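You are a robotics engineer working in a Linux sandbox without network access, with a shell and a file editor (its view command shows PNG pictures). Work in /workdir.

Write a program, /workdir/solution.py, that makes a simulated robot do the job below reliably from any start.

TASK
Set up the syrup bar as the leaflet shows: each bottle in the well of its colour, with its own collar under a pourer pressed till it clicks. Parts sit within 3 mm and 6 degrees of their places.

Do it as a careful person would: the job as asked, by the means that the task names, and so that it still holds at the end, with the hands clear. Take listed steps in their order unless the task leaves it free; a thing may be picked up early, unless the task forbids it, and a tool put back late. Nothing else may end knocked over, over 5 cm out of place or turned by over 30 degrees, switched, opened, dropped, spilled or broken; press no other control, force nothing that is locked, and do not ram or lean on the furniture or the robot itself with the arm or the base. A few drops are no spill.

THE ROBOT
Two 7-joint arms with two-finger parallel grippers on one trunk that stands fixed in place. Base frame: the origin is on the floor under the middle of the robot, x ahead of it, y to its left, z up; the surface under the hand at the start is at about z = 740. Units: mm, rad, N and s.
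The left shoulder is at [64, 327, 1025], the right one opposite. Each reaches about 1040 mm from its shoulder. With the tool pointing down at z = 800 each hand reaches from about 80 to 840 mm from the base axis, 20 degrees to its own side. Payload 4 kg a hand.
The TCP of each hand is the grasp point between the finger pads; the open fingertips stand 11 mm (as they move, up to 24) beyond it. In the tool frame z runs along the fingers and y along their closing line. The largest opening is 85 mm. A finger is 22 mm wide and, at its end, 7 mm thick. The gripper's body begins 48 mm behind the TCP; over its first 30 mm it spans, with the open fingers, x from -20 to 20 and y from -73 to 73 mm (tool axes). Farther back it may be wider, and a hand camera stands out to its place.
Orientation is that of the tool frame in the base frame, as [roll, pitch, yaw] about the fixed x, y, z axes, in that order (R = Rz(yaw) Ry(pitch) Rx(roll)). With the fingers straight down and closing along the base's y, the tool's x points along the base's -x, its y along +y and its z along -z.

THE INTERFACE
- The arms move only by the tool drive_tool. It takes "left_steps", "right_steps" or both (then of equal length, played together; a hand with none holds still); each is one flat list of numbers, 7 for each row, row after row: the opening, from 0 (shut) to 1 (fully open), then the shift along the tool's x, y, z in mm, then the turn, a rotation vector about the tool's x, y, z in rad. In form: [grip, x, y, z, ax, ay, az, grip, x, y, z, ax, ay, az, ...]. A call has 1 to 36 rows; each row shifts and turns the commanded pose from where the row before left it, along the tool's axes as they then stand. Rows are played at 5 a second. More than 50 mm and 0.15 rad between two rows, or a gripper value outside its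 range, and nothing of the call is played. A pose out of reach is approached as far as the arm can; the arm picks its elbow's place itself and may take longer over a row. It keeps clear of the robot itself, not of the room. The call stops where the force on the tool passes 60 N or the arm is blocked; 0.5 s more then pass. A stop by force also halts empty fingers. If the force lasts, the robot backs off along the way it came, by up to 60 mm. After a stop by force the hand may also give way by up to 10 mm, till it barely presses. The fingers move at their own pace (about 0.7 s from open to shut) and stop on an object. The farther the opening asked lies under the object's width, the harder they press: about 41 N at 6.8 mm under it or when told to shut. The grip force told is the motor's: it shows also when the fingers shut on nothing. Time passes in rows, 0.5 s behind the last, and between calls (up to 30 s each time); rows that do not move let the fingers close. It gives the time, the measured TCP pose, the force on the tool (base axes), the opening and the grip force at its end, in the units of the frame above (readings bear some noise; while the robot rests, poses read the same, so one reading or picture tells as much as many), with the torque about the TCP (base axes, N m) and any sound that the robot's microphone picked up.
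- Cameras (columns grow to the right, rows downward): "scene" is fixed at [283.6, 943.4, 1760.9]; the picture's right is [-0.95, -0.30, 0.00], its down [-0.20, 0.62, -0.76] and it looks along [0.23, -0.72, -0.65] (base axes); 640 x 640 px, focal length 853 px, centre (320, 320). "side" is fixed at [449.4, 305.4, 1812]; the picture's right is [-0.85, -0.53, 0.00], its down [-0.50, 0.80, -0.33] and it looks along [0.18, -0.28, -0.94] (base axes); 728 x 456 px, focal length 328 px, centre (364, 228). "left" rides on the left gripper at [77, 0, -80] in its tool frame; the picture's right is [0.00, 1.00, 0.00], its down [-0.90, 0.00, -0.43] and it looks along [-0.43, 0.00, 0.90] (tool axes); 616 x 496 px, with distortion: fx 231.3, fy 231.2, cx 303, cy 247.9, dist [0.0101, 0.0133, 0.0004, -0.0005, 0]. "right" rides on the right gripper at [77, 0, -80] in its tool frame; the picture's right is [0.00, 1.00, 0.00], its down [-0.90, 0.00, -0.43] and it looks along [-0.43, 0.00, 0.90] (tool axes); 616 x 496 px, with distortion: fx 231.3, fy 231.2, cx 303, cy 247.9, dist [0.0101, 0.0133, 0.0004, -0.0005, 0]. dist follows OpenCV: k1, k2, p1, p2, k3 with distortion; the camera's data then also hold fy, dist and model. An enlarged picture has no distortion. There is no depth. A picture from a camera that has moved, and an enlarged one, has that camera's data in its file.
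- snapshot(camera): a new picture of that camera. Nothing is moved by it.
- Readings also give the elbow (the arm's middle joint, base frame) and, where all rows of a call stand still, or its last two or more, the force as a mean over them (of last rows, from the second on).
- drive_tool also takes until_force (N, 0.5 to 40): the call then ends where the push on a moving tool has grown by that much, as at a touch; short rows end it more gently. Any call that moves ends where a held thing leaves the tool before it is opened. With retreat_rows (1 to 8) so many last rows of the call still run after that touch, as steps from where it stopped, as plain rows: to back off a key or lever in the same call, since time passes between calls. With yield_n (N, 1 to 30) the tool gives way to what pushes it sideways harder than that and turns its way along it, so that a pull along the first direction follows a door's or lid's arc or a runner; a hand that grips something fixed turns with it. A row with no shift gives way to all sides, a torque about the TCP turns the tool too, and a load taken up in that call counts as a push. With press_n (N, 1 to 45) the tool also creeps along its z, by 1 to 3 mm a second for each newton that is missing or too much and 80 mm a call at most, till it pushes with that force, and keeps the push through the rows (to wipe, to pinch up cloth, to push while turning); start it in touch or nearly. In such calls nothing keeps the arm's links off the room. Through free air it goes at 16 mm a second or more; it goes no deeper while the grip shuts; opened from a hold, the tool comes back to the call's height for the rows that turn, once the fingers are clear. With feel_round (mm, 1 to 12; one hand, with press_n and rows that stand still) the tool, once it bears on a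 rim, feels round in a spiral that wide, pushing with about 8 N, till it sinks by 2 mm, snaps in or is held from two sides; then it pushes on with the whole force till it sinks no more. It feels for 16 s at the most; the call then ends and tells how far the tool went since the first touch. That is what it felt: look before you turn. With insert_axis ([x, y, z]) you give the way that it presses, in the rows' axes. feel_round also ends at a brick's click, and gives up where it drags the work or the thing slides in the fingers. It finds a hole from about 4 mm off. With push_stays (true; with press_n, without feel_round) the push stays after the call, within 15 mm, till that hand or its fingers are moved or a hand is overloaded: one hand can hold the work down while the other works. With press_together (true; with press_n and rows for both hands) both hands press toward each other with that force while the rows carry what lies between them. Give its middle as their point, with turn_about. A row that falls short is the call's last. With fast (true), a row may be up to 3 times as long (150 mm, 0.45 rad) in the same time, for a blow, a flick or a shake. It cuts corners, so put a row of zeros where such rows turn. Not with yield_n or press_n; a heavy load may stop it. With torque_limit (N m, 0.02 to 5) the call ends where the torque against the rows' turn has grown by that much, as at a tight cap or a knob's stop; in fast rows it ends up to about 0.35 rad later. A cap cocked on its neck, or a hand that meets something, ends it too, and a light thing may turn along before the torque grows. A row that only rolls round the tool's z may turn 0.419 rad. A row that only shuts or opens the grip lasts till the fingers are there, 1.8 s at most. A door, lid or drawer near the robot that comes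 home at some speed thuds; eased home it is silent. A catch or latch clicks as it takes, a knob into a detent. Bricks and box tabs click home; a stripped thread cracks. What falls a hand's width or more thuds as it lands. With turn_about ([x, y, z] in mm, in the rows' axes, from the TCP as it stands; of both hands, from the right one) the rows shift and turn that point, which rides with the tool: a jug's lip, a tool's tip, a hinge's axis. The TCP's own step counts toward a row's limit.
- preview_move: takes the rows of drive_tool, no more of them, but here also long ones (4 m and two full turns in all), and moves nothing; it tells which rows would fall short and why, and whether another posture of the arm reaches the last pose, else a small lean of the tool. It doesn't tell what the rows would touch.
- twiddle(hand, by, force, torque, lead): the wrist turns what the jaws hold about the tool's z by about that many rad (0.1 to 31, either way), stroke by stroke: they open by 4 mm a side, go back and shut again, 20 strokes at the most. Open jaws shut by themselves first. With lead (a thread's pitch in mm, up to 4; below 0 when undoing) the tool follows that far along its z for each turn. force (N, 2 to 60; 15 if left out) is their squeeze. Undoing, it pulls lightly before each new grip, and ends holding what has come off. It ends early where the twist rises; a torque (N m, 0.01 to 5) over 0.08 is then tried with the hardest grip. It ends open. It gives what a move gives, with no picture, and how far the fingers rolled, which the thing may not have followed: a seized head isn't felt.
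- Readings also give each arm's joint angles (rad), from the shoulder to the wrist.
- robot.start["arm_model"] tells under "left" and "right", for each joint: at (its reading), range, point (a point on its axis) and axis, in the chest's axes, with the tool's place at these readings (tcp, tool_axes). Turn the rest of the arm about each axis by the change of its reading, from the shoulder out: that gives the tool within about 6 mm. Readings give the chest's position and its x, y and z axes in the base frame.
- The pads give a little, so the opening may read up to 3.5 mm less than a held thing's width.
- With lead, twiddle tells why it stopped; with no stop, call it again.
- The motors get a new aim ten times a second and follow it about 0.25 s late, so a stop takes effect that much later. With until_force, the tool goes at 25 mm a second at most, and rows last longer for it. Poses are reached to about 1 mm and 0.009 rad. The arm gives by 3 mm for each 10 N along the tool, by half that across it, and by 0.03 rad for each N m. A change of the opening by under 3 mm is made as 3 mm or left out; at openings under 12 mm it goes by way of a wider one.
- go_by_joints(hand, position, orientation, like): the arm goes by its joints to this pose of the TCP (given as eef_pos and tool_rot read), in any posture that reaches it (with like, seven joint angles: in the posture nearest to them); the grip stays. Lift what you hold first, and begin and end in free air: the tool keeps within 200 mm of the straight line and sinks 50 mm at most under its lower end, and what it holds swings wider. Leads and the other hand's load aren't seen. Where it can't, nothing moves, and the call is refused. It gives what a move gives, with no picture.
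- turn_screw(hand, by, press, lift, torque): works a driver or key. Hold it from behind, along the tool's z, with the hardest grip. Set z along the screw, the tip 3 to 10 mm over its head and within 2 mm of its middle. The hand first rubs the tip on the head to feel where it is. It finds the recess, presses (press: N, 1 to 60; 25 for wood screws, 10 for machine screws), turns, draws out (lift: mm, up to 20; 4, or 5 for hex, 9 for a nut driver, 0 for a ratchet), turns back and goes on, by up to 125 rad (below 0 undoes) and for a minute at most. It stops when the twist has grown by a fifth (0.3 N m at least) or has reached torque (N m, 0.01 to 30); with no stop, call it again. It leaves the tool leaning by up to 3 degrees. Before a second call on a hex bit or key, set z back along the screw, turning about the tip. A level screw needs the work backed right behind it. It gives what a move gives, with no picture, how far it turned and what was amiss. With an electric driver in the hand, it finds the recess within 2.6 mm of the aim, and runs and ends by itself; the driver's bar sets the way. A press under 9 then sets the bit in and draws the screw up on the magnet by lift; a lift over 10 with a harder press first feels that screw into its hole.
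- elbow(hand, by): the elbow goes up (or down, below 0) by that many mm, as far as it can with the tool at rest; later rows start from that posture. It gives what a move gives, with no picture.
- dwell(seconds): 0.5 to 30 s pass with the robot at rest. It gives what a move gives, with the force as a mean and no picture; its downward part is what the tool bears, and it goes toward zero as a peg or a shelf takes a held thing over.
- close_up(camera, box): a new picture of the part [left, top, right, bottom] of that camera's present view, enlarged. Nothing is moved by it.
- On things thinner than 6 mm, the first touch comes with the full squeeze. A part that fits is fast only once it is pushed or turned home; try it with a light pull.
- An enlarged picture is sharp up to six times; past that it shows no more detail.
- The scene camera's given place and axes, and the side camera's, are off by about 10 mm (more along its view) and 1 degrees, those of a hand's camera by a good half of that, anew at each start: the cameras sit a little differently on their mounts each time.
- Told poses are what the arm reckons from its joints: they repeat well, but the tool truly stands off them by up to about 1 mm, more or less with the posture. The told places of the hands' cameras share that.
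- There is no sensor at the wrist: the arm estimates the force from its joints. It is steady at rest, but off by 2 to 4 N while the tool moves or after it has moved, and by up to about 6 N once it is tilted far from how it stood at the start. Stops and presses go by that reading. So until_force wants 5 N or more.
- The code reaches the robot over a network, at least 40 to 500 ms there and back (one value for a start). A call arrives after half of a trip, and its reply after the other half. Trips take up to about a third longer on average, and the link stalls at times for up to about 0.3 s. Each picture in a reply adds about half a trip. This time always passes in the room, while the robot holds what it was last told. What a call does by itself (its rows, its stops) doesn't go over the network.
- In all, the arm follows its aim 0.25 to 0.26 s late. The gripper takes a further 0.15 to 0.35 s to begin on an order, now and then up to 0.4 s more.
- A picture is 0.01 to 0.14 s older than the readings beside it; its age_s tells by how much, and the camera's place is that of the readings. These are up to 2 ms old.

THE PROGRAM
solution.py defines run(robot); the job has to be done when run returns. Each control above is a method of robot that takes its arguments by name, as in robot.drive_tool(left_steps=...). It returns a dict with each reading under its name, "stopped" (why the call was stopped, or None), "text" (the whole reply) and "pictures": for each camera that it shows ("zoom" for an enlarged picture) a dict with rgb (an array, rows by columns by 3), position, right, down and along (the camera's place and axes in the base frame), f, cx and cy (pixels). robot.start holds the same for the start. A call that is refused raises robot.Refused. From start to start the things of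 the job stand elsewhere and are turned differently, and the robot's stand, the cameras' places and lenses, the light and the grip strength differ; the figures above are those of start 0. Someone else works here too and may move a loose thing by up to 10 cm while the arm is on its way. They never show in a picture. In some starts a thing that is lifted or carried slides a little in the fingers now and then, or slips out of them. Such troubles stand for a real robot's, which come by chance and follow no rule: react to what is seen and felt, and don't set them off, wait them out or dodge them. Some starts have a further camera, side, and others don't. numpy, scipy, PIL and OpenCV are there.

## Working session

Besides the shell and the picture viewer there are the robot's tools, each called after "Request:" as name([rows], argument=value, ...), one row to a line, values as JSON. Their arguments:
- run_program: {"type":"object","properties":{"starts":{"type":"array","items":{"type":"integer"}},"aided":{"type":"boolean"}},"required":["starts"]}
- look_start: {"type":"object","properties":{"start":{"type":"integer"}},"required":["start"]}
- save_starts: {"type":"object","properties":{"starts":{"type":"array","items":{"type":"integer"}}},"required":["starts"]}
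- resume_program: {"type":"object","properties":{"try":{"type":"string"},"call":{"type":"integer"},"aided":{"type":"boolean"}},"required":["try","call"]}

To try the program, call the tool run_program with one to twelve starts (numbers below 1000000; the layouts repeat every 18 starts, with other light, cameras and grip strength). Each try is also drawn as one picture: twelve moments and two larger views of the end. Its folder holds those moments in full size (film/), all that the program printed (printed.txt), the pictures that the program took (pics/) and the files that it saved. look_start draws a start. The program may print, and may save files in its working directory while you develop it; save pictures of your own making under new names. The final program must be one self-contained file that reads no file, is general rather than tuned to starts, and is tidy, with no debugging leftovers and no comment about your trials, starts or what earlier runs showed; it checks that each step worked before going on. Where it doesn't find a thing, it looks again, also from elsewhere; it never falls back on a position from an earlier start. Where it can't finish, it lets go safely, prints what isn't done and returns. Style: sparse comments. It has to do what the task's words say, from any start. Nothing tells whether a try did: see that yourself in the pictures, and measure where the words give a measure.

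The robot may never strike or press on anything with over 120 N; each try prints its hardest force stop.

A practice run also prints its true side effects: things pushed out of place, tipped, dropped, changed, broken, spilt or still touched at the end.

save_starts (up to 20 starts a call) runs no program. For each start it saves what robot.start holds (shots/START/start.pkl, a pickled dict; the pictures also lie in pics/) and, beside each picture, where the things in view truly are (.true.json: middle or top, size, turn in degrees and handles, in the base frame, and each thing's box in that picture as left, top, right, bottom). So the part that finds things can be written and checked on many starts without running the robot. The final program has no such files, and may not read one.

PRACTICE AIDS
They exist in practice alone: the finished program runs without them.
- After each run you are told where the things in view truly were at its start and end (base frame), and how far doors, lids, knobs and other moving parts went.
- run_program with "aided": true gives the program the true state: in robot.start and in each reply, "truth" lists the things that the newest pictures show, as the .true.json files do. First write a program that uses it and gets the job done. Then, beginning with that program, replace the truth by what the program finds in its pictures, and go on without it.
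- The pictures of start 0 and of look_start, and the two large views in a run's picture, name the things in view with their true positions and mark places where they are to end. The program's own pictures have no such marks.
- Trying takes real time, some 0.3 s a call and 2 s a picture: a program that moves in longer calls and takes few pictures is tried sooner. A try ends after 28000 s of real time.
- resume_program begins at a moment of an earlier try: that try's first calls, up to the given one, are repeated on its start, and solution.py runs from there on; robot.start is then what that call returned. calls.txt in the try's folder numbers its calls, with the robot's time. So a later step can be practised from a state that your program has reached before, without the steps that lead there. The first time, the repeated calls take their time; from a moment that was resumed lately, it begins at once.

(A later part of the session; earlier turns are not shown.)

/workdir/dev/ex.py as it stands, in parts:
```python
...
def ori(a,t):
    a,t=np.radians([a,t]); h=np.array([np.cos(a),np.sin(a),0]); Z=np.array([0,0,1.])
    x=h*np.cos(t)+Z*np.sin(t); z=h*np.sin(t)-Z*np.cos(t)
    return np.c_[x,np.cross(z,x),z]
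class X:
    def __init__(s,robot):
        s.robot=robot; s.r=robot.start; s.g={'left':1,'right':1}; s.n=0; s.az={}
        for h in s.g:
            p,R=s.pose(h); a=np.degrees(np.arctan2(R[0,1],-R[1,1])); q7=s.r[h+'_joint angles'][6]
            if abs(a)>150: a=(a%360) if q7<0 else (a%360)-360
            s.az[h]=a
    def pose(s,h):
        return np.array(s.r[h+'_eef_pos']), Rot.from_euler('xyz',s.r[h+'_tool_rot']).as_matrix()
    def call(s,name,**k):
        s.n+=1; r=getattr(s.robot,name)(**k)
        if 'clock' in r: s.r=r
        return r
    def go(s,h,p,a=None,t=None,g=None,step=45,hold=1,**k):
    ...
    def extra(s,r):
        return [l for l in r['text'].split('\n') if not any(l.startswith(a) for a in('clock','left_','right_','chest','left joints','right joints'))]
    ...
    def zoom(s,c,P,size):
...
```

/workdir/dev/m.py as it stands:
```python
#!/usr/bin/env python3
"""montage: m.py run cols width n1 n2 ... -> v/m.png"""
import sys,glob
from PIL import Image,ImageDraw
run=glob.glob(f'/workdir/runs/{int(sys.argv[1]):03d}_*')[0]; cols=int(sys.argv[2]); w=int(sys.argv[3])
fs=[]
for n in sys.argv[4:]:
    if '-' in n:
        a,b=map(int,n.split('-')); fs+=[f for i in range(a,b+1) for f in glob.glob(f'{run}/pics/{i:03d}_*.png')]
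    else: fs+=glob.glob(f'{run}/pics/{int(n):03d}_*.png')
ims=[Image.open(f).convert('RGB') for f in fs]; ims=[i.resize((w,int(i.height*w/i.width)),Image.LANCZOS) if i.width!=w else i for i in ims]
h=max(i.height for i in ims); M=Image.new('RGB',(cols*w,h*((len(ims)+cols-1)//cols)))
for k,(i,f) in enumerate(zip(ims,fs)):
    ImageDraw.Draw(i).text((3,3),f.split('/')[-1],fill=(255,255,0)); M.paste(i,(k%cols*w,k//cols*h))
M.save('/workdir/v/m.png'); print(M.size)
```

```bash
cd /workdir; cat > dev/rackfit.py <<'E'
import json,glob,numpy as np,cv2,sys
from PIL import Image
from scipy.spatial.transform import Rotation as Rot
from scipy.optimize import least_squares
from scipy.ndimage import map_coordinates, gaussian_filter1d
class V:
    def __init__(s,f):
        d=json.load(open(f[:-4]+'.json')); s.rgb=np.array(Image.open(f).convert('RGB')); s.f=d['f']; s.c=np.array([d['cx'],d['cy']])-.5
        if 'dist' in d:
            K=np.array([[d['f'],0,s.c[0]],[0,d['fy'],s.c[1]],[0,0,1]]); K2=K.copy(); K2[1,1]=d['f']; s.rgb=cv2.undistort(s.rgb,K,np.array(d['dist']),None,K2)
        s.C=np.array(d['position']); s.M=Rot.from_matrix([d['right'],d['down'],d['along']]).as_matrix(); s.name=f
    def fr(s,m): return s.C+m[:3]@s.M, Rot.from_rotvec(m[3:]).as_matrix()@s.M
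    def pr(s,P,m):
        C,M=s.fr(m); q=(P-C)@M.T; return q[...,:2]/q[...,2:]*s.f+s.c
    def bp(s,uv,z,m):
        C,M=s.fr(m); r=np.r_[(np.array(uv)-s.c)/s.f,1]@M; return C+r*(z-C[2])/r[2]
def model(g):
    x,y,a,z,pitch,r,hx,hy,hr,x0,x1,L=g
    t=np.linspace(0,2*np.pi,40,endpoint=False); u=np.c_[np.cos(t),np.sin(t)]
    P=[];N=[]
    for i in range(6): P.append(u*r+[0,(2.5-i)*pitch]); N.append(u)
    for s in(1,-1): P.append(u[::2]*hr+[hx,s*hy]); N.append(u[::2])
    k=np.linspace(-.97,.97,40); P.append(np.c_[k*0+x1,k*L]); N.append(np.tile([-1,0],(40,1)))
    P.append(np.c_[k*0+x0,k*L]); N.append(np.tile([1,0],(40,1)))
    k=np.linspace(.05,.95,14)
    for s in(1,-1): P.append(np.c_[x0+(x1-x0)*k,k*0+s*L]); N.append(np.tile([0,-s],(14,1)))
    P=np.vstack(P);N=np.vstack(N); R=np.array([[np.cos(a),-np.sin(a)],[np.sin(a),np.cos(a)]])
    return np.c_[P@R.T+[x,y],np.full(len(P),z)],np.c_[N@R.T,np.zeros(len(P))]
if __name__=='__main__':
    vs=[V(glob.glob(f'/workdir/runs/004_start0/pics/{n:03d}_*.png')[0]) for n in (10,16,28,34,41,47,53,59,60,58,52)]
    m=np.zeros(6)
    v=vs[-2]
    for uv in[(194,217),(259,240),(325,264),(392,287),(462,313),(537,340),(246,179),(514,272),(179,142),(133,259),(602,285)]: print(v.bp(uv,772,m).round(1))
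    a=v.bp((194,217),772,m);b=v.bp((537,340),772,m)
    g=np.array([*(a+b)[:2]/2,np.arctan2(-(a-b)[0],(a-b)[1]),772,70,26,52,142,7.5,-58,70,215])
    for w in(8,6,4,3,2,1.5,1):
        obs=[]
        for v in vs:
            P,N=model(g); T=np.cross(N,[0,0,1.]); u=v.pr(P,m); t=v.pr(P+T*.1,m)-u; n=np.c_[t[:,1],-t[:,0]]; n/=np.linalg.norm(n,axis=1)[:,None]
            d=((v.pr(P+N*.1,m)-u)*n).sum(1); n*=np.sign(d)[:,None]; sc=v.f/np.linalg.norm(P-v.C,axis=1); W=int(max(3,w*np.median(sc)))
            f=v.rgb.astype(float); F=f[...,1]-f[...,0]*.8
            k=np.arange(-W-2,W+2.1,.5); S=u[:,None]+n[:,None]*k[:,None]
            I=map_coordinates(F,[S[...,1],S[...,0]],order=1,cval=np.nan); G=gaussian_filter1d(I,2,axis=1,order=1); G[:,:4]=0;G[:,-4:]=0
            ok=np.isfinite(G).all(1); G=np.nan_to_num(G); j=G.argmax(1).clip(1,len(k)-2); i=np.arange(len(j)); y0,y1,y2=G[i,j-1],G[i,j],G[i,j+1]
            ok&=(y1>2)&(I[i,np.minimum(j+5,len(k)-1)]>45); e=k[j]+.5*.5*(y0-y2)/(y0-2*y1+y2-1e-9)
            obs.append((ok,u+n*e[:,None],n,sc))
        def res(p):
            P,_=model(p[:12]); return np.concatenate([(((v.pr(P,p[12:])-e)*n).sum(1)/sc)[ok] for v,(ok,e,n,sc) in zip(vs,obs)])
        s=least_squares(res,np.r_[g,m],loss='cauchy',f_scale=w/4,x_scale='jac'); g,m=s.x[:12],s.x[12:]
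        print(w,len(s.fun),np.median(abs(s.fun)).round(3),g.round(2),m[:3].round(2),np.degrees(m[3:]).round(2))
    for v,(ok,e,n,sc) in zip(vs,obs):
        P,_=model(g); s=least_squares(lambda d:(((v.pr(P+np.r_[d,0],m)-e)*n).sum(1)/sc)[ok],[0,0.],loss='cauchy',f_scale=.2)
        print(v.name[-12:],ok.sum(),s.x.round(2),np.median(abs(s.fun)).round(3))
E
python3 dev/rackfit.py
```

```text
[674.4 130.7 772. ]
[675.1  59.6 772. ]
[675.1 -11.7 772. ]
[676.5 -82.4 772. ]
[ 676.  -155.7  772. ]
[ 676.3 -232.7  772. ]
[730.1  95.1 772. ]
[ 732.8 -193.1  772. ]
[743.2 175.8 772. ]
[613.4 172.4 772. ]
[ 750.5 -279.6  772. ]
8 1917 0.381 [680.45 -49.44   0.   774.08  72.01  25.23  55.91 143.82   6.62 -61.63
  71.73 221.58] [ 4.15 -4.2  -4.58] [-0.01  0.21 -0.31]
6 2512 0.188 [680.63 -49.46   0.   774.96  72.    25.64  55.99 144.02   7.35 -61.9
  71.86 221.75] [ 3.85 -2.81 -5.58] [-0.37  0.1  -0.36]
4 2529 0.181 [680.63 -49.46   0.   774.97  72.01  25.67  55.99 144.02   7.4  -61.88
  71.85 221.76] [ 3.85 -2.8  -5.6 ] [-0.37  0.1  -0.36]
3 2538 0.18 [680.63 -49.46   0.   774.99  72.    25.67  55.99 144.02   7.41 -61.86
  71.84 221.75] [ 3.84 -2.79 -5.61] [-0.37  0.1  -0.36]
2 2550 0.175 [680.62 -49.47   0.   775.01  72.    25.68  55.98 144.02   7.41 -61.85
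  71.84 221.74] [ 3.83 -2.76 -5.64] [-0.38  0.1  -0.36]
1.5 2559 0.174 [680.61 -49.46   0.   775.02  72.    25.68  55.98 144.02   7.41 -61.84
  71.83 221.75] [ 3.82 -2.75 -5.65] [-0.38  0.1  -0.36]
1 2559 0.172 [680.61 -49.46   0.   775.02  72.    25.68  55.97 144.02   7.42 -61.83
  71.82 221.76] [ 3.8  -2.75 -5.65] [-0.38  0.1  -0.36]
010_zoom.png 379 [0.03 0.1 ] 0.146
016_zoom.png 205 [ 0.31 -0.18] 0.152
028_zoom.png 156 [ 0.29 -0.42] 0.117
034_zoom.png 226 [-0.13  0.18] 0.133
041_zoom.png 224 [-0.16  0.27] 0.137
047_zoom.png 211 [0.22 0.26] 0.138
053_zoom.png 211 [ 0.06 -0.08] 0.123
059_zoom.png 206 [ 0.02 -0.07] 0.122
060_zoom.png 59 [ 0.05 -0.02] 0.14
58_right.png 366 [-0.15 -0.05] 0.167
52_right.png 316 [-0.07 -0.1 ] 0.131
```

```bash
cd /workdir; cat > dev/g2.py <<'E'
import sys; sys.path.insert(0,'dev')
from rackfit import *
m=np.r_[3.8,-2.75,-5.65,np.radians([-.38,.1,-.36])]
def L(n): return V(glob.glob(f'/workdir/runs/004_start0/pics/{n:03d}_*.png')[0])
def ray(v,uv):
    C,M=v.fr(m); r=np.r_[(np.array(uv)-v.c)/v.f,1]@M; return C,r/np.linalg.norm(r)
def vert(v,uv,xy):  # radial offset, z of closest approach to vertical axis
    C,r=ray(v,uv); t=(np.array(xy)-C[:2])@r[:2]/(r[:2]@r[:2]); P=C+t*r; return round(np.linalg.norm(P[:2]-xy),1),round(P[2],1)
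def tri(*a):
    A=np.zeros((3,3));b=np.zeros(3)
    for v,uv in a:
        C,r=ray(v,uv); K=np.eye(3)-np.outer(r,r); A+=K;b+=K@C
    return np.linalg.solve(A,b).round(1)
v=L(83); c=v.bp((905-616,178),888,m); print('neck',c)
for nm,uv in[('disc',(847,176)),('disc',(963,183)),('top',(835,174)),('top',(973,183)),('cham',(826,183)),('cham',(981,195)),('base',(810,325)),('base',(955,335)),('sh',(793,318)),('sh',(980,336)),('body',(722,440)),('body',(1003,420))]: print(nm,vert(v,(uv[0]-616,uv[1]),c[:2]))
v=L(82)
for nm,uv in[('sh',(220,232)),('sh',(375,232)),('lab',(213,292)),('lab',(370,305)),('lab2',(208,355)),('bot',(203,455)),('bot',(327,465))]: print(nm,vert(v,uv,c[:2]))
v=L(77); P=[v.bp((u-1232,w-1500),752,m) for u,w in[(1351,1788),(1667,1788),(1397,1788),(1618,1788)]]; print('collar',np.linalg.norm(P[0]-P[1]),np.linalg.norm(P[2]-P[3]),(P[2]+P[3])/2)
v=L(76); P=[v.bp((u-616,w-1500),756,m) for u,w in[(636,1722),(846,1536),(735,1836),(948,1652),(1005,1967),(1042,1938),(845,1812),(905,1762)]]; print(np.round(P,1)); a=(P[4]+P[5])/2-(P[0]+P[1])/2; print(np.linalg.norm(a),np.degrees(np.arctan2(a[1],a[0]))); a/=np.linalg.norm(a); print([(round((p-(P[0]+P[1])/2)@a,1),round(np.linalg.norm(np.cross(p-(P[0]+P[1])/2,a)),1)) for p in P])
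v=L(71); print('cup',[vert(v,(u,w-1500),[382,-409]) for u,w in[(415,1644),(415,1886),(415,1654),(150,1698),(585,1684),(530,1750)]])
v=L(66);w=L(65)
print('pin',v.bp((1128-616,257),948,m),w.bp((381,334),948,m),w.bp((285,108),948,m))
c=v.bp((1128-616,257),948,m)[:2]
print([vert(v,(u-616,x-1000),c) for u,x in[(1128,1246),(1128,1269),(1117,1238),(1132,1281),(1083,1243),(1110,1312),(940,1345),(962,1392)]])
for z in(765,770):print('block',z,[v.bp((u-616,x-1000),z,m).round(1) for u,x in[(777,1137),(908,1473),(1053,1417),(951,1368),(877,1182)]])
print(v.bp((901-616,472),740,m),v.bp((777-616,168),740,m))
v=L(70); print('sign',[v.bp((u-1232,x-1000),z,m).round(1) for u,x,z in[(1625,1330,790),(1589,1372,790),(1487,1213,790),(1452,1253,790),(1501,1154,756),(1617,1255,756),(1499,1392,756),(1382,1290,756),(1484,1154,740),(1371,1279,740)]])
v=L(46); print('leaf',v.bp((192,172),740,m),v.bp((398,170),740,m))
v2=L(58); print(v2.bp((235,49),740,m),v2.bp((572,160),740,m))
for n in (10,16,28,34): print(n,L(n).C,L(n).M[2].round(2))
E
python3 dev/g2.py; python3 dev/m.py 4 3 616 9 15 27 33 64 81
```

```text
neck [597.41035292 209.58833075 888.        ]
disc (np.float64(8.9), np.float64(887.6))
disc (np.float64(8.8), np.float64(888.2))
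top (np.float64(10.8), np.float64(887.8))
top (np.float64(10.3), np.float64(888.5))
cham (np.float64(12.0), np.float64(886.3))
cham (np.float64(11.9), np.float64(886.8))
base (np.float64(11.8), np.float64(861.2))
base (np.float64(12.3), np.float64(862.5))
sh (np.float64(14.8), np.float64(862.4))
sh (np.float64(16.4), np.float64(863.1))
body (np.float64(25.1), np.float64(837.2))
body (np.float64(23.2), np.float64(848.5))
sh (np.float64(24.6), np.float64(841.8))
sh (np.float64(23.1), np.float64(848.7))
lab (np.float64(25.3), np.float64(817.3))
lab (np.float64(27.2), np.float64(821.5))
lab2 (np.float64(25.3), np.float64(787.7))
bot (np.float64(24.1), np.float64(730.0))
bot (np.float64(26.8), np.float64(738.4))
collar 35.517928378840786 24.84001352343645 [544.44513704  64.7550824  752.        ]
[[519.2  20.2 756. ]
 [548.6  10.2 756. ]
 [513.7   4.5 756. ]
 [543.   -6.  756. ]
 [515.8 -28.6 756. ]
 [520.6 -30.6 756. ]
 [522.   -4.8 756. ]
 [530.1  -7.9 756. ]]
47.48425230599885 -109.30545769370849
[(np.float64(0.1), np.float64(15.5)), (np.float64(-0.1), np.float64(15.5)), (np.float64(16.8), np.float64(15.6)), (np.float64(17.0), np.float64(15.6)), (np.float64(47.3), np.float64(2.6)), (np.float64(47.6), np.float64(2.6)), (np.float64(22.8), np.float64(4.6)), (np.float64(23.0), np.float64(4.0))]
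cup [(np.float64(25.2), np.float64(828.4)), (np.float64(24.1), np.float64(826.5)), (np.float64(23.2), np.float64(827.7)), (np.float64(25.6), np.float64(745.0)), (np.float64(13.0), np.float64(852.7)), (np.float64(2.6), np.float64(843.8))]
pin [ 696.86910642 -418.46243565  948.        ] [ 696.82568355 -418.40540514  948.        ] [ 761.75996989 -428.35945946  948.        ]
[(np.float64(1.5), np.float64(950.7)), (np.float64(1.7), np.float64(945.2)), (np.float64(3.7), np.float64(949.1)), (np.float64(3.8), np.float64(944.1)), (np.float64(6.4), np.float64(935.5)), (np.float64(6.9), np.float64(927.7)), (np.float64(8.1), np.float64(779.9)), (np.float64(8.6), np.float64(769.3))]
block 765 [array([ 793.2, -408.9,  765. ]), array([ 674.3, -389.6,  765. ]), array([ 666.2, -440.3,  765. ]), array([ 696.9, -419.5,  765. ]), array([ 763.1, -430.2,  765. ])]
block 770 [array([ 791.8, -408.1,  770. ]), array([ 674.6, -389. ,  770. ]), array([ 666.6, -439. ,  770. ]), array([ 696.9, -418.5,  770. ]), array([ 762.1, -429.1,  770. ])]
[ 674.44207032 -390.59987232  740.        ] [ 790.01484826 -407.4731303   740.        ]
sign [array([ 440.6, -324.1,  790. ]), array([ 440.8, -317. ,  790. ]), array([ 464. , -324.4,  790. ]), array([ 464.2, -317.5,  790. ]), array([ 462.9, -335.1,  756. ]), array([ 439.3, -334.6,  756. ]), array([ 439.8, -306.8,  756. ]), array([ 463.6, -307.3,  756. ]), array([ 462.9, -335.1,  740. ]), array([ 464.1, -307.3,  740. ])]
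leaf [897.71905773 178.54973849 740.        ] [ 894.82187655 -250.47447542  740.        ]
[901.1903204  181.37119074 740.        ] [ 901.87187549 -258.07283652  740.        ]
10 [ 468.4 -142.4 1170.2] [ 0.15  0.27 -0.95]
16 [ 527.7 -208.  1047.9] [ 0.15  0.27 -0.95]
28 [ 659.1 -149.6 1076.3] [-0.07  0.17 -0.98]
34 [ 534.2  -88.4 1038.9] [ 0.37  0.22 -0.9 ]
(1848, 992)
```

View /workdir/v/m.png

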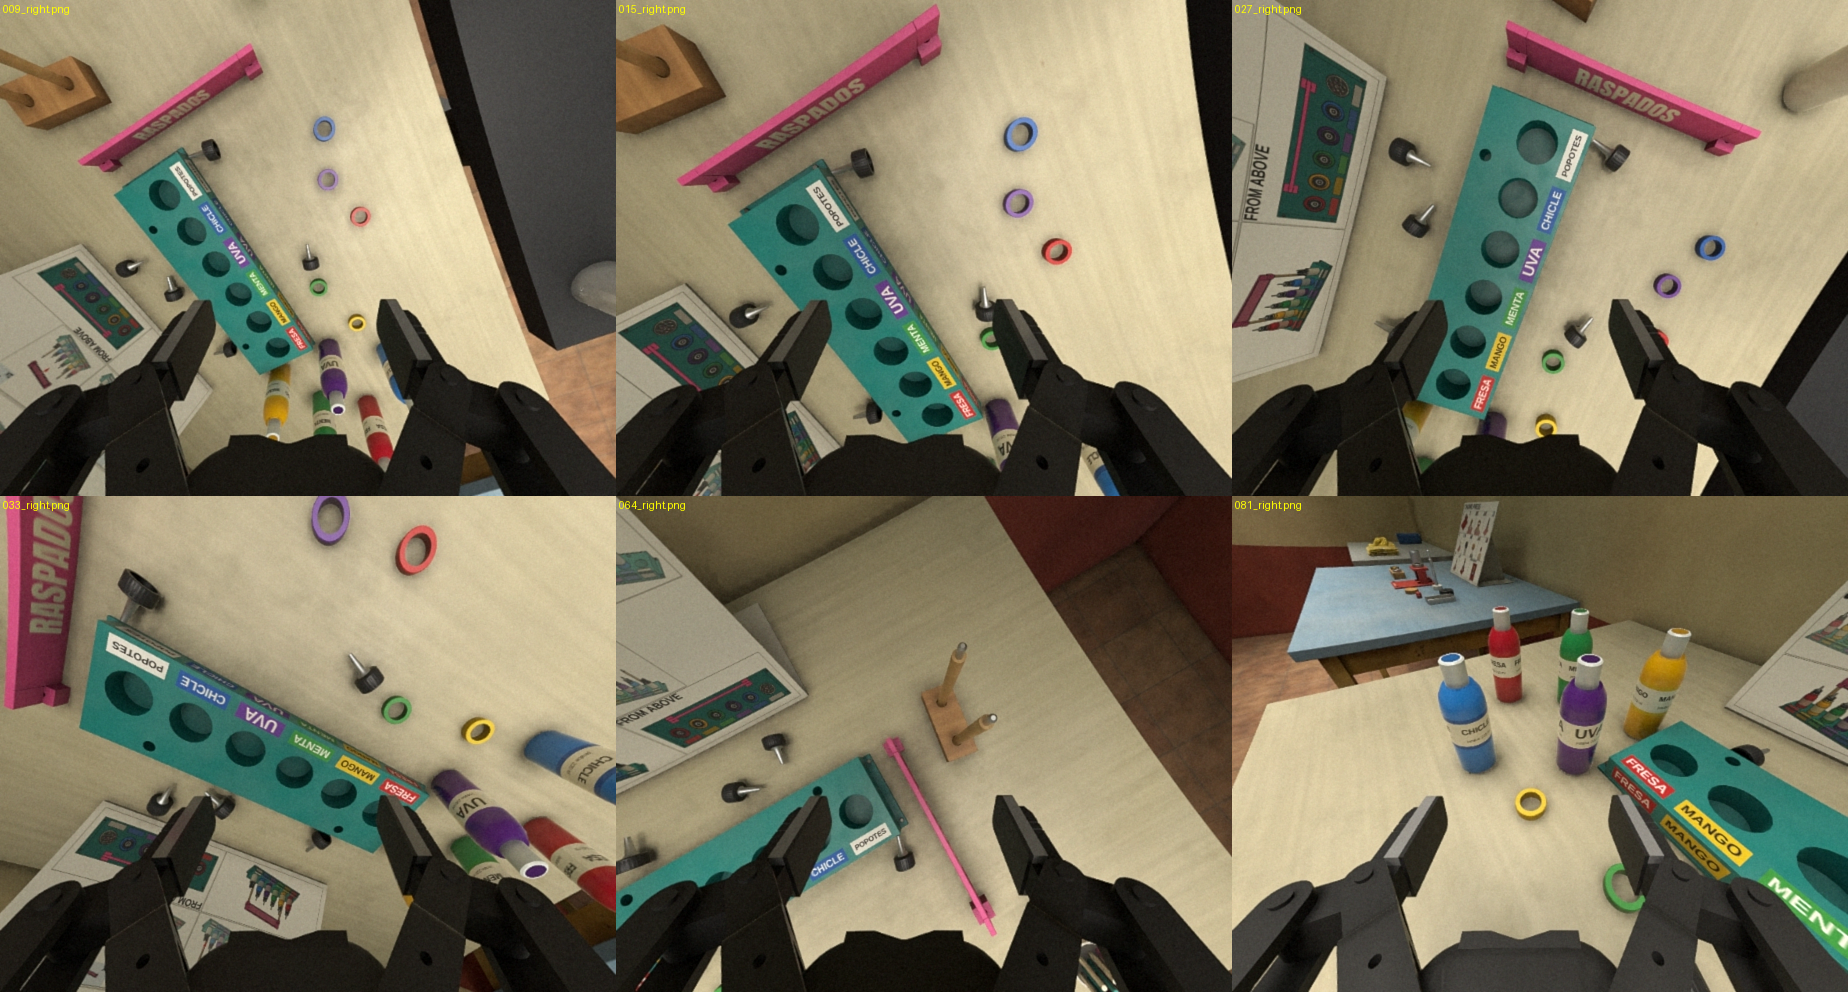

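```bash
cd /workdir; sed -i 's/a=(a%360) if q7<0 else/a=(a%360) if q7>0 else/' dev/ex.py; cat > solution.py <<'E'
import sys; sys.path.insert(0,'/workdir/dev')
from ex import *
def run(robot):
    x=X(robot)
    for h,s in(('left',1),('right',-1)):
        try:
            r=x.call('go_by_joints',hand=h,position=[450,330*s,1080],orientation=list(Rot.from_matrix(ori(0,20)).as_euler('xyz')),like=[0,.2,0,1.7,0,.9,0]); x.az[h]=0
            print(h,r['clock'],r[h+'_joint angles'],r[h+'_eef_pos'],x.extra(r))
        except robot.Refused as e: print('refused',e)
    h='right'
    x.go(h,[560,-130,950],15,20)
    def raw(rows,**k):
        p0,R0=x.pose(h); c0=x.r['clock']
        r=x.call('drive_tool',right_steps=[float(v) for w in rows for v in [1]+list(w)],**k)
        p,R=x.pose(h); want=np.sum(rows,0)
        print(len(rows),want,k,'-> err',np.round(R0.T@(p-p0)-want[:3],1),np.round(Rot.from_matrix(R0.T@R).as_rotvec()-want[3:],3),'abs',np.round(Rot.from_matrix(ori(15,20).T@R).as_rotvec(),3),round(r['clock']-c0,1),r[h+'_contact_force'])
    Z=[0]*6
    for d in(.3,1,5,20):
        for s in(1,1,-1,-1): raw([[s*d,0,0,0,0,0]])
    raw([Z]*3)
    for s in(1,1,-1,-1): raw([[0,s*.5,0,0,0,0]]+[Z]*2)
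    for s in(1,1,-1,-1): raw([[0,0,s*5,0,0,0]]*4+[Z]*2)
    for s in(1,1,-1,-1): raw([[0,0,s*2,0,0,0]]*10,until_force=8)
    for s in(1,1,-1,-1): raw([[0,0,0,s*.004,0,0]])
    for s in(1,-1): raw([[0,s*45,0,0,0,0]]*4)
    raw([Z]*3)
    for s in(1,-1): raw([[0,s*40,0,0,0,0]]*2,until_force=8)
E
```

```text
(no output)
```

Request:
run_program(starts=[0])

```text
start 0: the program ran to its end; ended at 70 s after 41 calls; force stops 0; side effects: none; picture: runs/005_start0/film.png
truly, at the start (base frame, mm): red syrup bottle middle [592.0, 401.0, 814.0], turned 172.0 degrees; red collar middle [406.0, -26.0, 746.0], turned -107.0 degrees; yellow syrup bottle middle [726.0, 210.0, 814.0], turned -117.0 degrees; yellow collar middle [513.0, 179.0, 746.0], turned -40.0 degrees; green syrup bottle middle [682.0, 332.0, 814.0], turned -12.0 degrees; green collar middle [544.0, 64.0, 746.0], turned 39.0 degrees; purple syrup bottle middle [598.0, 209.0, 814.0], turned -128.0 degrees; purple collar middle [428.0, -114.0, 746.0], turned 27.0 degrees; blue syrup bottle middle [485.0, 279.0, 814.0], turned 131.0 degrees; blue collar middle [395.0, -188.0, 746.0], turned -6.0 degrees; white straw cup middle [382.0, -409.0, 800.0], turned 101.0 degrees; sign post middle [696.0, -419.0, 844.0], turned -99.0 degrees; sign post middle [761.0, -429.0, 844.0], turned -99.0 degrees; pink sign middle [595.0, -324.0, 765.0], turned 179.0 degrees; black pourer middle [526.0, -8.0, 756.0], turned -109.0 degrees; black pourer middle [797.0, 91.0, 756.0], turned -11.0 degrees
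truly, at the end (base frame, mm): red syrup bottle middle [592.0, 401.0, 814.0], turned 172.0 degrees; red collar middle [406.0, -26.0, 746.0], turned -107.0 degrees; yellow syrup bottle middle [726.0, 210.0, 814.0], turned -117.0 degrees; yellow collar middle [513.0, 179.0, 746.0], turned -40.0 degrees; green syrup bottle middle [682.0, 332.0, 814.0], turned -12.0 degrees; green collar middle [544.0, 64.0, 746.0], turned 39.0 degrees; purple syrup bottle middle [598.0, 209.0, 814.0], turned -128.0 degrees; purple collar middle [428.0, -114.0, 746.0], turned 27.0 degrees; blue syrup bottle middle [485.0, 279.0, 814.0], turned 131.0 degrees; blue collar middle [395.0, -188.0, 746.0], turned -6.0 degrees; white straw cup middle [382.0, -409.0, 800.0], turned 101.0 degrees; sign post middle [696.0, -419.0, 844.0], turned -99.0 degrees; sign post middle [761.0, -429.0, 844.0], turned -99.0 degrees; pink sign middle [595.0, -324.0, 765.0], turned 179.0 degrees; black pourer middle [526.0, -8.0, 756.0], turned -109.0 degrees; black pourer middle [797.0, 91.0, 756.0], turned -11.0 degrees
5 0.  0.  0.  0. ] {} -> err [-0.1  0.2 -0.2] [0. 0. 0.] abs [ 0.001 -0.    -0.   ] 1.2 [0.7, 0.2, -0.2]
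3 [ 0.  -0.5  0.   0.   0.   0. ] {} -> err [-0.   0.5  0.1] [0. 0. 0.] abs [ 0.001 -0.    -0.   ] 1.2 [0.6, 0.0, -0.3]
3 [ 0.  -0.5  0.   0.   0.   0. ] {} -> err [-0.1 -0.5 -0.1] [0. 0. 0.] abs [ 0.001 -0.    -0.   ] 1.2 [0.9, -0.2, 0.1]
6 [ 0  0 20  0  0  0] {} -> err [0.1 0.4 0.3] [0. 0. 0.] abs [ 0.001 -0.    -0.   ] 1.9 [0.5, -1.3, -0.1]
6 [ 0  0 20  0  0  0] {} -> err [-0.1 -0.5 -0.1] [0. 0. 0.] abs [ 0.001 -0.    -0.   ] 1.8 [1.4, -1.4, 0.7]
6 [  0   0 -20   0   0   0] {} -> err [0.4 0.  0. ] [0. 0. 0.] abs [ 0.001 -0.    -0.   ] 1.8 [1.6, 0.0, -1.5]
6 [  0   0 -20   0   0   0] {} -> err [ 0.5  0.3 -0.3] [-0.001  0.002 -0.   ] abs [-0.001  0.002 -0.   ] 1.8 [-0.3, 0.4, -1.0]
10 [ 0  0 20  0  0  0] {'until_force': 8} -> err [-0.6 -0.   0.6] [ 0.001 -0.002 -0.   ] abs [ 0. -0. -0.] 2.8 [-0.4, -0.6, 0.6]
10 [ 0  0 20  0  0  0] {'until_force': 8} -> err [-0.2 -0.  -0.4] [0. 0. 0.] abs [ 0. -0. -0.] 2.6 [1.3, 0.3, 1.1]
10 [  0   0 -20   0   0   0] {'until_force': 8} -> err [-0.2 -0.1  0.3] [0. 0. 0.] abs [ 0. -0. -0.] 2.6 [1.0, 0.6, -0.6]
10 [  0   0 -20   0   0   0] {'until_force': 8} -> err [ 0.4  0.2 -0.2] [-0.001  0.002  0.   ] abs [-0.001  0.002 -0.   ] 2.7 [0.3, -0.1, 0.2]
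1 [0.    0.    0.    0.004 0.    0.   ] {} -> err [ 0.1 -0.1 -0.1] [-0.004 -0.002 -0.   ] abs [-0.001 -0.    -0.   ] 0.8 [0.3, -0.1, 0.2]
1 [0.    0.    0.    0.004 0.    0.   ] {} -> err [-0.1 -0.   0.1] [0.006 0.    0.004] abs [ 0.009 -0.     0.004] 0.8 [1.8, -0.9, 1.5]
1 [ 0.     0.     0.    -0.004  0.     0.   ] {} -> err [0.1 0.1 0. ] [0.004 0.    0.   ] abs [ 0.009 -0.     0.004] 0.8 [1.7, -0.9, 1.5]
1 [ 0.     0.     0.    -0.004  0.     0.   ] {} -> err [ 0.1  0.  -0.1] [-0.006  0.002 -0.004] abs [-0.     0.002 -0.   ] 0.9 [0.4, -0.3, -0.8]
4 [  0 180   0   0   0   0] {} -> err [-0.3  0.1  0.2] [0.004 0.    0.   ] abs [ 0.004  0.002 -0.   ] 1.4 [0.3, 2.4, 0.5]
4 [   0 -180    0    0    0    0] {} -> err [-0.3  0.1  0.9] [-0.008 -0.002  0.002] abs [-0.004 -0.     0.002] 1.4 [0.9, -1.0, 1.1]
3 [0 0 0 0 0 0] {} -> err [ 0.1 -0.4 -0.2] [ 0.004  0.    -0.002] abs [-0.001 -0.    -0.   ] 1.3 [1.2, -0.4, -0.9]
2 [ 0 80  0  0  0  0] {'until_force': 8} -> err [-0.1 -0.   0. ] [0.001 0.002 0.002] abs [0.001 0.002 0.002] 3.8 [1.5, -0.1, 0.5]
2 [  0 -80   0   0   0   0] {'until_force': 8} -> err [0.2 0.6 0.1] [-0.001 -0.002 -0.002] abs [-0.001 -0.    -0.   ] 3.8 [0.5, -0.8, 0.3]
```

```bash
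cd /workdir; cat runs/005*/printed.txt
```

```text
left 7.8 [-0.143, -0.047, -0.133, 1.855, -0.01, 0.984, 0.012] [450.1, 330.2, 1080.2] []
right 15.6 [-0.103, -0.049, -0.094, 1.857, -0.009, 0.984, 0.014] [449.6, -329.9, 1080.2] []
3 right [ 560. -130.  950.] 15 20 err [ 0.7 -0.1 -0.6] [-0.001 -0.    -0.   ] None [0.188, 0.438, -0.307, 1.717, 0.307, 0.679, -0.393] F [0.1, -0.8, 1.3] gap 85.2 0.0 []
1 [0.3 0.  0.  0.  0.  0. ] {} -> err [-0.2  0.2 -0.7] [0.001 0.002 0.   ] abs [ 0.001  0.002 -0.   ] 0.9 [0.1, -0.6, 1.1]
1 [0.3 0.  0.  0.  0.  0. ] {} -> err [ 0.8 -0.3  0.3] [-0.    -0.002  0.   ] abs [ 0.001 -0.    -0.   ] 0.8 [-1.8, 0.0, 1.3]
1 [-0.3  0.   0.   0.   0.   0. ] {} -> err [ 0.1  0.  -0.3] [0. 0. 0.] abs [ 0.001 -0.    -0.   ] 0.8 [-2.0, 0.3, 1.6]
1 [-0.3  0.   0.   0.   0.   0. ] {} -> err [0.3 0.  0.1] [0. 0. 0.] abs [ 0.001 -0.    -0.   ] 0.8 [-2.0, 0.2, 1.6]
1 [1 0 0 0 0 0] {} -> err [-1.  0.  0.] [0. 0. 0.] abs [ 0.001 -0.    -0.   ] 0.9 [-2.1, 0.3, 1.6]
1 [1 0 0 0 0 0] {} -> err [0.6 0.1 0.1] [-0.001  0.002 -0.   ] abs [-0.     0.002 -0.   ] 0.9 [0.1, 0.4, -0.2]
1 [-1  0  0  0  0  0] {} -> err [-0.4 -0.2 -0.2] [-0.    -0.002 -0.   ] abs [-0.001 -0.    -0.   ] 0.8 [-0.1, 0.3, -0.1]
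1 [-1  0  0  0  0  0] {} -> err [ 0.4  0.1 -0.2] [0. 0. 0.] abs [-0.001 -0.    -0.   ] 0.8 [-0.4, -0.5, 0.2]
1 [5 0 0 0 0 0] {} -> err [-0.2 -0.2 -0.1] [0. 0. 0.] abs [-0.001 -0.    -0.   ] 0.9 [1.0, -1.1, 0.0]
1 [5 0 0 0 0 0] {} -> err [ 0.1 -0.2  0.5] [0. 0. 0.] abs [-0.001 -0.    -0.   ] 0.8 [1.1, 0.3, 0.2]
1 [-5  0  0  0  0  0] {} -> err [0.3 0.2 0.2] [0.001 0.002 0.   ] abs [ 0.     0.002 -0.   ] 0.8 [1.0, 1.2, -0.2]
1 [-5  0  0  0  0  0] {} -> err [-1.   0.  -0.1] [ 0.    -0.002  0.   ] abs [ 0.001 -0.    -0.   ] 0.8 [2.0, 0.7, 0.1]
1 [20  0  0  0  0  0] {} -> err [0.8 0.5 0.5] [ 0.001 -0.002  0.   ] abs [ 0.002 -0.002 -0.   ] 0.9 [0.8, 0.4, 1.0]
1 [20  0  0  0  0  0] {} -> err [-0.7 -0.4 -1. ] [0. 0. 0.] abs [ 0.002 -0.002 -0.   ] 0.8 [1.5, -1.6, 0.9]
1 [-20   0   0   0   0   0] {} -> err [ 0.3  0.8 -0.2] [-0.002  0.006 -0.   ] abs [-0.001  0.004 -0.   ] 1.0 [1.2, -1.0, 0.7]
1 [-20   0   0   0   0   0] {} -> err [-0.6 -0.4  0.7] [-0.001 -0.002  0.002] abs [-0.001  0.002  0.002] 0.8 [2.3, -0.1, 0.5]
3 [0 0 0 0 0 0] {} -> err [ 0.6 -0.2 -0.2] [ 0.002 -0.002 -0.002] abs [ 0.001 -0.    -0.   ] 1.2 [2.3, -0.6, 0.4]
3 [0.  0.5 0.  0.  0.  0. ] {} -> err [ 0.  -0.5 -0.1] [0. 0. 0.] abs [ 0.001 -0.    -0.   ] 1.3 [2.2, -0.7, 0.4]
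3 [0.  0.5 0.  0.  0.  0. ] {} -> err [-0.1  0.2 -0.2] [0. 0. 0.] abs [ 0.001 -0.    -0.   ] 1.2 [0.7, 0.2, -0.2]
3 [ 0.  -0.5  0.   0.   0.   0. ] {} -> err [-0.   0.5  0.1] [0. 0. 0.] abs [ 0.001 -0.    -0.   ] 1.2 [0.6, 0.0, -0.3]
3 [ 0.  -0.5  0.   0.   0.   0. ] {} -> err [-0.1 -0.5 -0.1] [0. 0. 0.] abs [ 0.001 -0.    -0.   ] 1.2 [0.9, -0.2, 0.1]
6 [ 0  0 20  0  0  0] {} -> err [0.1 0.4 0.3] [0. 0. 0.] abs [ 0.001 -0.    -0.   ] 1.9 [0.5, -1.3, -0.1]
6 [ 0  0 20  0  0  0] {} -> err [-0.1 -0.5 -0.1] [0. 0. 0.] abs [ 0.001 -0.    -0.   ] 1.8 [1.4, -1.4, 0.7]
6 [  0   0 -20   0   0   0] {} -> err [0.4 0.  0. ] [0. 0. 0.] abs [ 0.001 -0.    -0.   ] 1.8 [1.6, 0.0, -1.5]
6 [  0   0 -20   0   0   0] {} -> err [ 0.5  0.3 -0.3] [-0.001  0.002 -0.   ] abs [-0.001  0.002 -0.   ] 1.8 [-0.3, 0.4, -1.0]
10 [ 0  0 20  0  0  0] {'until_force': 8} -> err [-0.6 -0.   0.6] [ 0.001 -0.002 -0.   ] abs [ 0. -0. -0.] 2.8 [-0.4, -0.6, 0.6]
10 [ 0  0 20  0  0  0] {'until_force': 8} -> err [-0.2 -0.  -0.4] [0. 0. 0.] abs [ 0. -0. -0.] 2.6 [1.3, 0.3, 1.1]
10 [  0   0 -20   0   0   0] {'until_force': 8} -> err [-0.2 -0.1  0.3] [0. 0. 0.] abs [ 0. -0. -0.] 2.6 [1.0, 0.6, -0.6]
10 [  0   0 -20   0   0   0] {'until_force': 8} -> err [ 0.4  0.2 -0.2] [-0.001  0.002  0.   ] abs [-0.001  0.002 -0.   ] 2.7 [0.3, -0.1, 0.2]
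1 [0.    0.    0.    0.004 0.    0.   ] {} -> err [ 0.1 -0.1 -0.1] [-0.004 -0.002 -0.   ] abs [-0.001 -0.    -0.   ] 0.8 [0.3, -0.1, 0.2]
1 [0.    0.    0.    0.004 0.    0.   ] {} -> err [-0.1 -0.   0.1] [0.006 0.    0.004] abs [ 0.009 -0.     0.004] 0.8 [1.8, -0.9, 1.5]
1 [ 0.     0.     0.    -0.004  0.     0.   ] {} -> err [0.1 0.1 0. ] [0.004 0.    0.   ] abs [ 0.009 -0.     0.004] 0.8 [1.7, -0.9, 1.5]
1 [ 0.     0.     0.    -0.004  0.     0.   ] {} -> err [ 0.1  0.  -0.1] [-0.006  0.002 -0.004] abs [-0.     0.002 -0.   ] 0.9 [0.4, -0.3, -0.8]
4 [  0 180   0   0   0   0] {} -> err [-0.3  0.1  0.2] [0.004 0.    0.   ] abs [ 0.004  0.002 -0.   ] 1.4 [0.3, 2.4, 0.5]
4 [   0 -180    0    0    0    0] {} -> err [-0.3  0.1  0.9] [-0.008 -0.002  0.002] abs [-0.004 -0.     0.002] 1.4 [0.9, -1.0, 1.1]
3 [0 0 0 0 0 0] {} -> err [ 0.1 -0.4 -0.2] [ 0.004  0.    -0.002] abs [-0.001 -0.    -0.   ] 1.3 [1.2, -0.4, -0.9]
2 [ 0 80  0  0  0  0] {'until_force': 8} -> err [-0.1 -0.   0. ] [0.001 0.002 0.002] abs [0.001 0.002 0.002] 3.8 [1.5, -0.1, 0.5]
2 [  0 -80   0   0   0   0] {'until_force': 8} -> err [0.2 0.6 0.1] [-0.001 -0.002 -0.002] abs [-0.001 -0.    -0.   ] 3.8 [0.5, -0.8, 0.3]
```

```bash
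cd /workdir; cat > solution.py <<'E'
import sys; sys.path.insert(0,'/workdir/dev')
from ex import *
def run(robot):
    x=X(robot); out=[]; t0=time.time()
    def wide(h):
        d=x.call('close_up',camera=h,box=[0,0,616,496])['pictures']['zoom']; out.append((h,'wide',d,x.r))
    for h,s in(('left',1),('right',-1)):
        x.go(h,[*x.pose(h)[0][:2],1110])
        r=x.call('go_by_joints',hand=h,position=[420,380*s,1090],orientation=list(Rot.from_matrix(ori(0,10)).as_euler('xyz')),like=[0,.2,0,1.7,0,.9,0]); x.az[h]=0
    for h,s in(('left',1),('right',-1)):
        wide(h)
        x.go(h,[690,420*s,1060],10*s,22); wide(h)
        x.go(h,[450,70*s-20,1060],-25*s,12); wide(h)
        x.go(h,[720,-50+130*s,1020],-20*s,28); wide(h)
        for p,a,t in[([640,-50+110*s,990],-100*s,20),([620,-50+60*s,990],70*s,8),([580,-50+60*s,980],-10*s,55)]:
            x.go(h,p,a,t); wide(h); out.append((h,'zoom',x.zoom(h,[680,-50+40*s,775],380),x.r))
        x.go(h,[430,480*s,1130],20*s,10)
    pickle.dump(out,open('survey.pkl','wb')); print('real',time.time()-t0)
E
```

```text
(no output)
```

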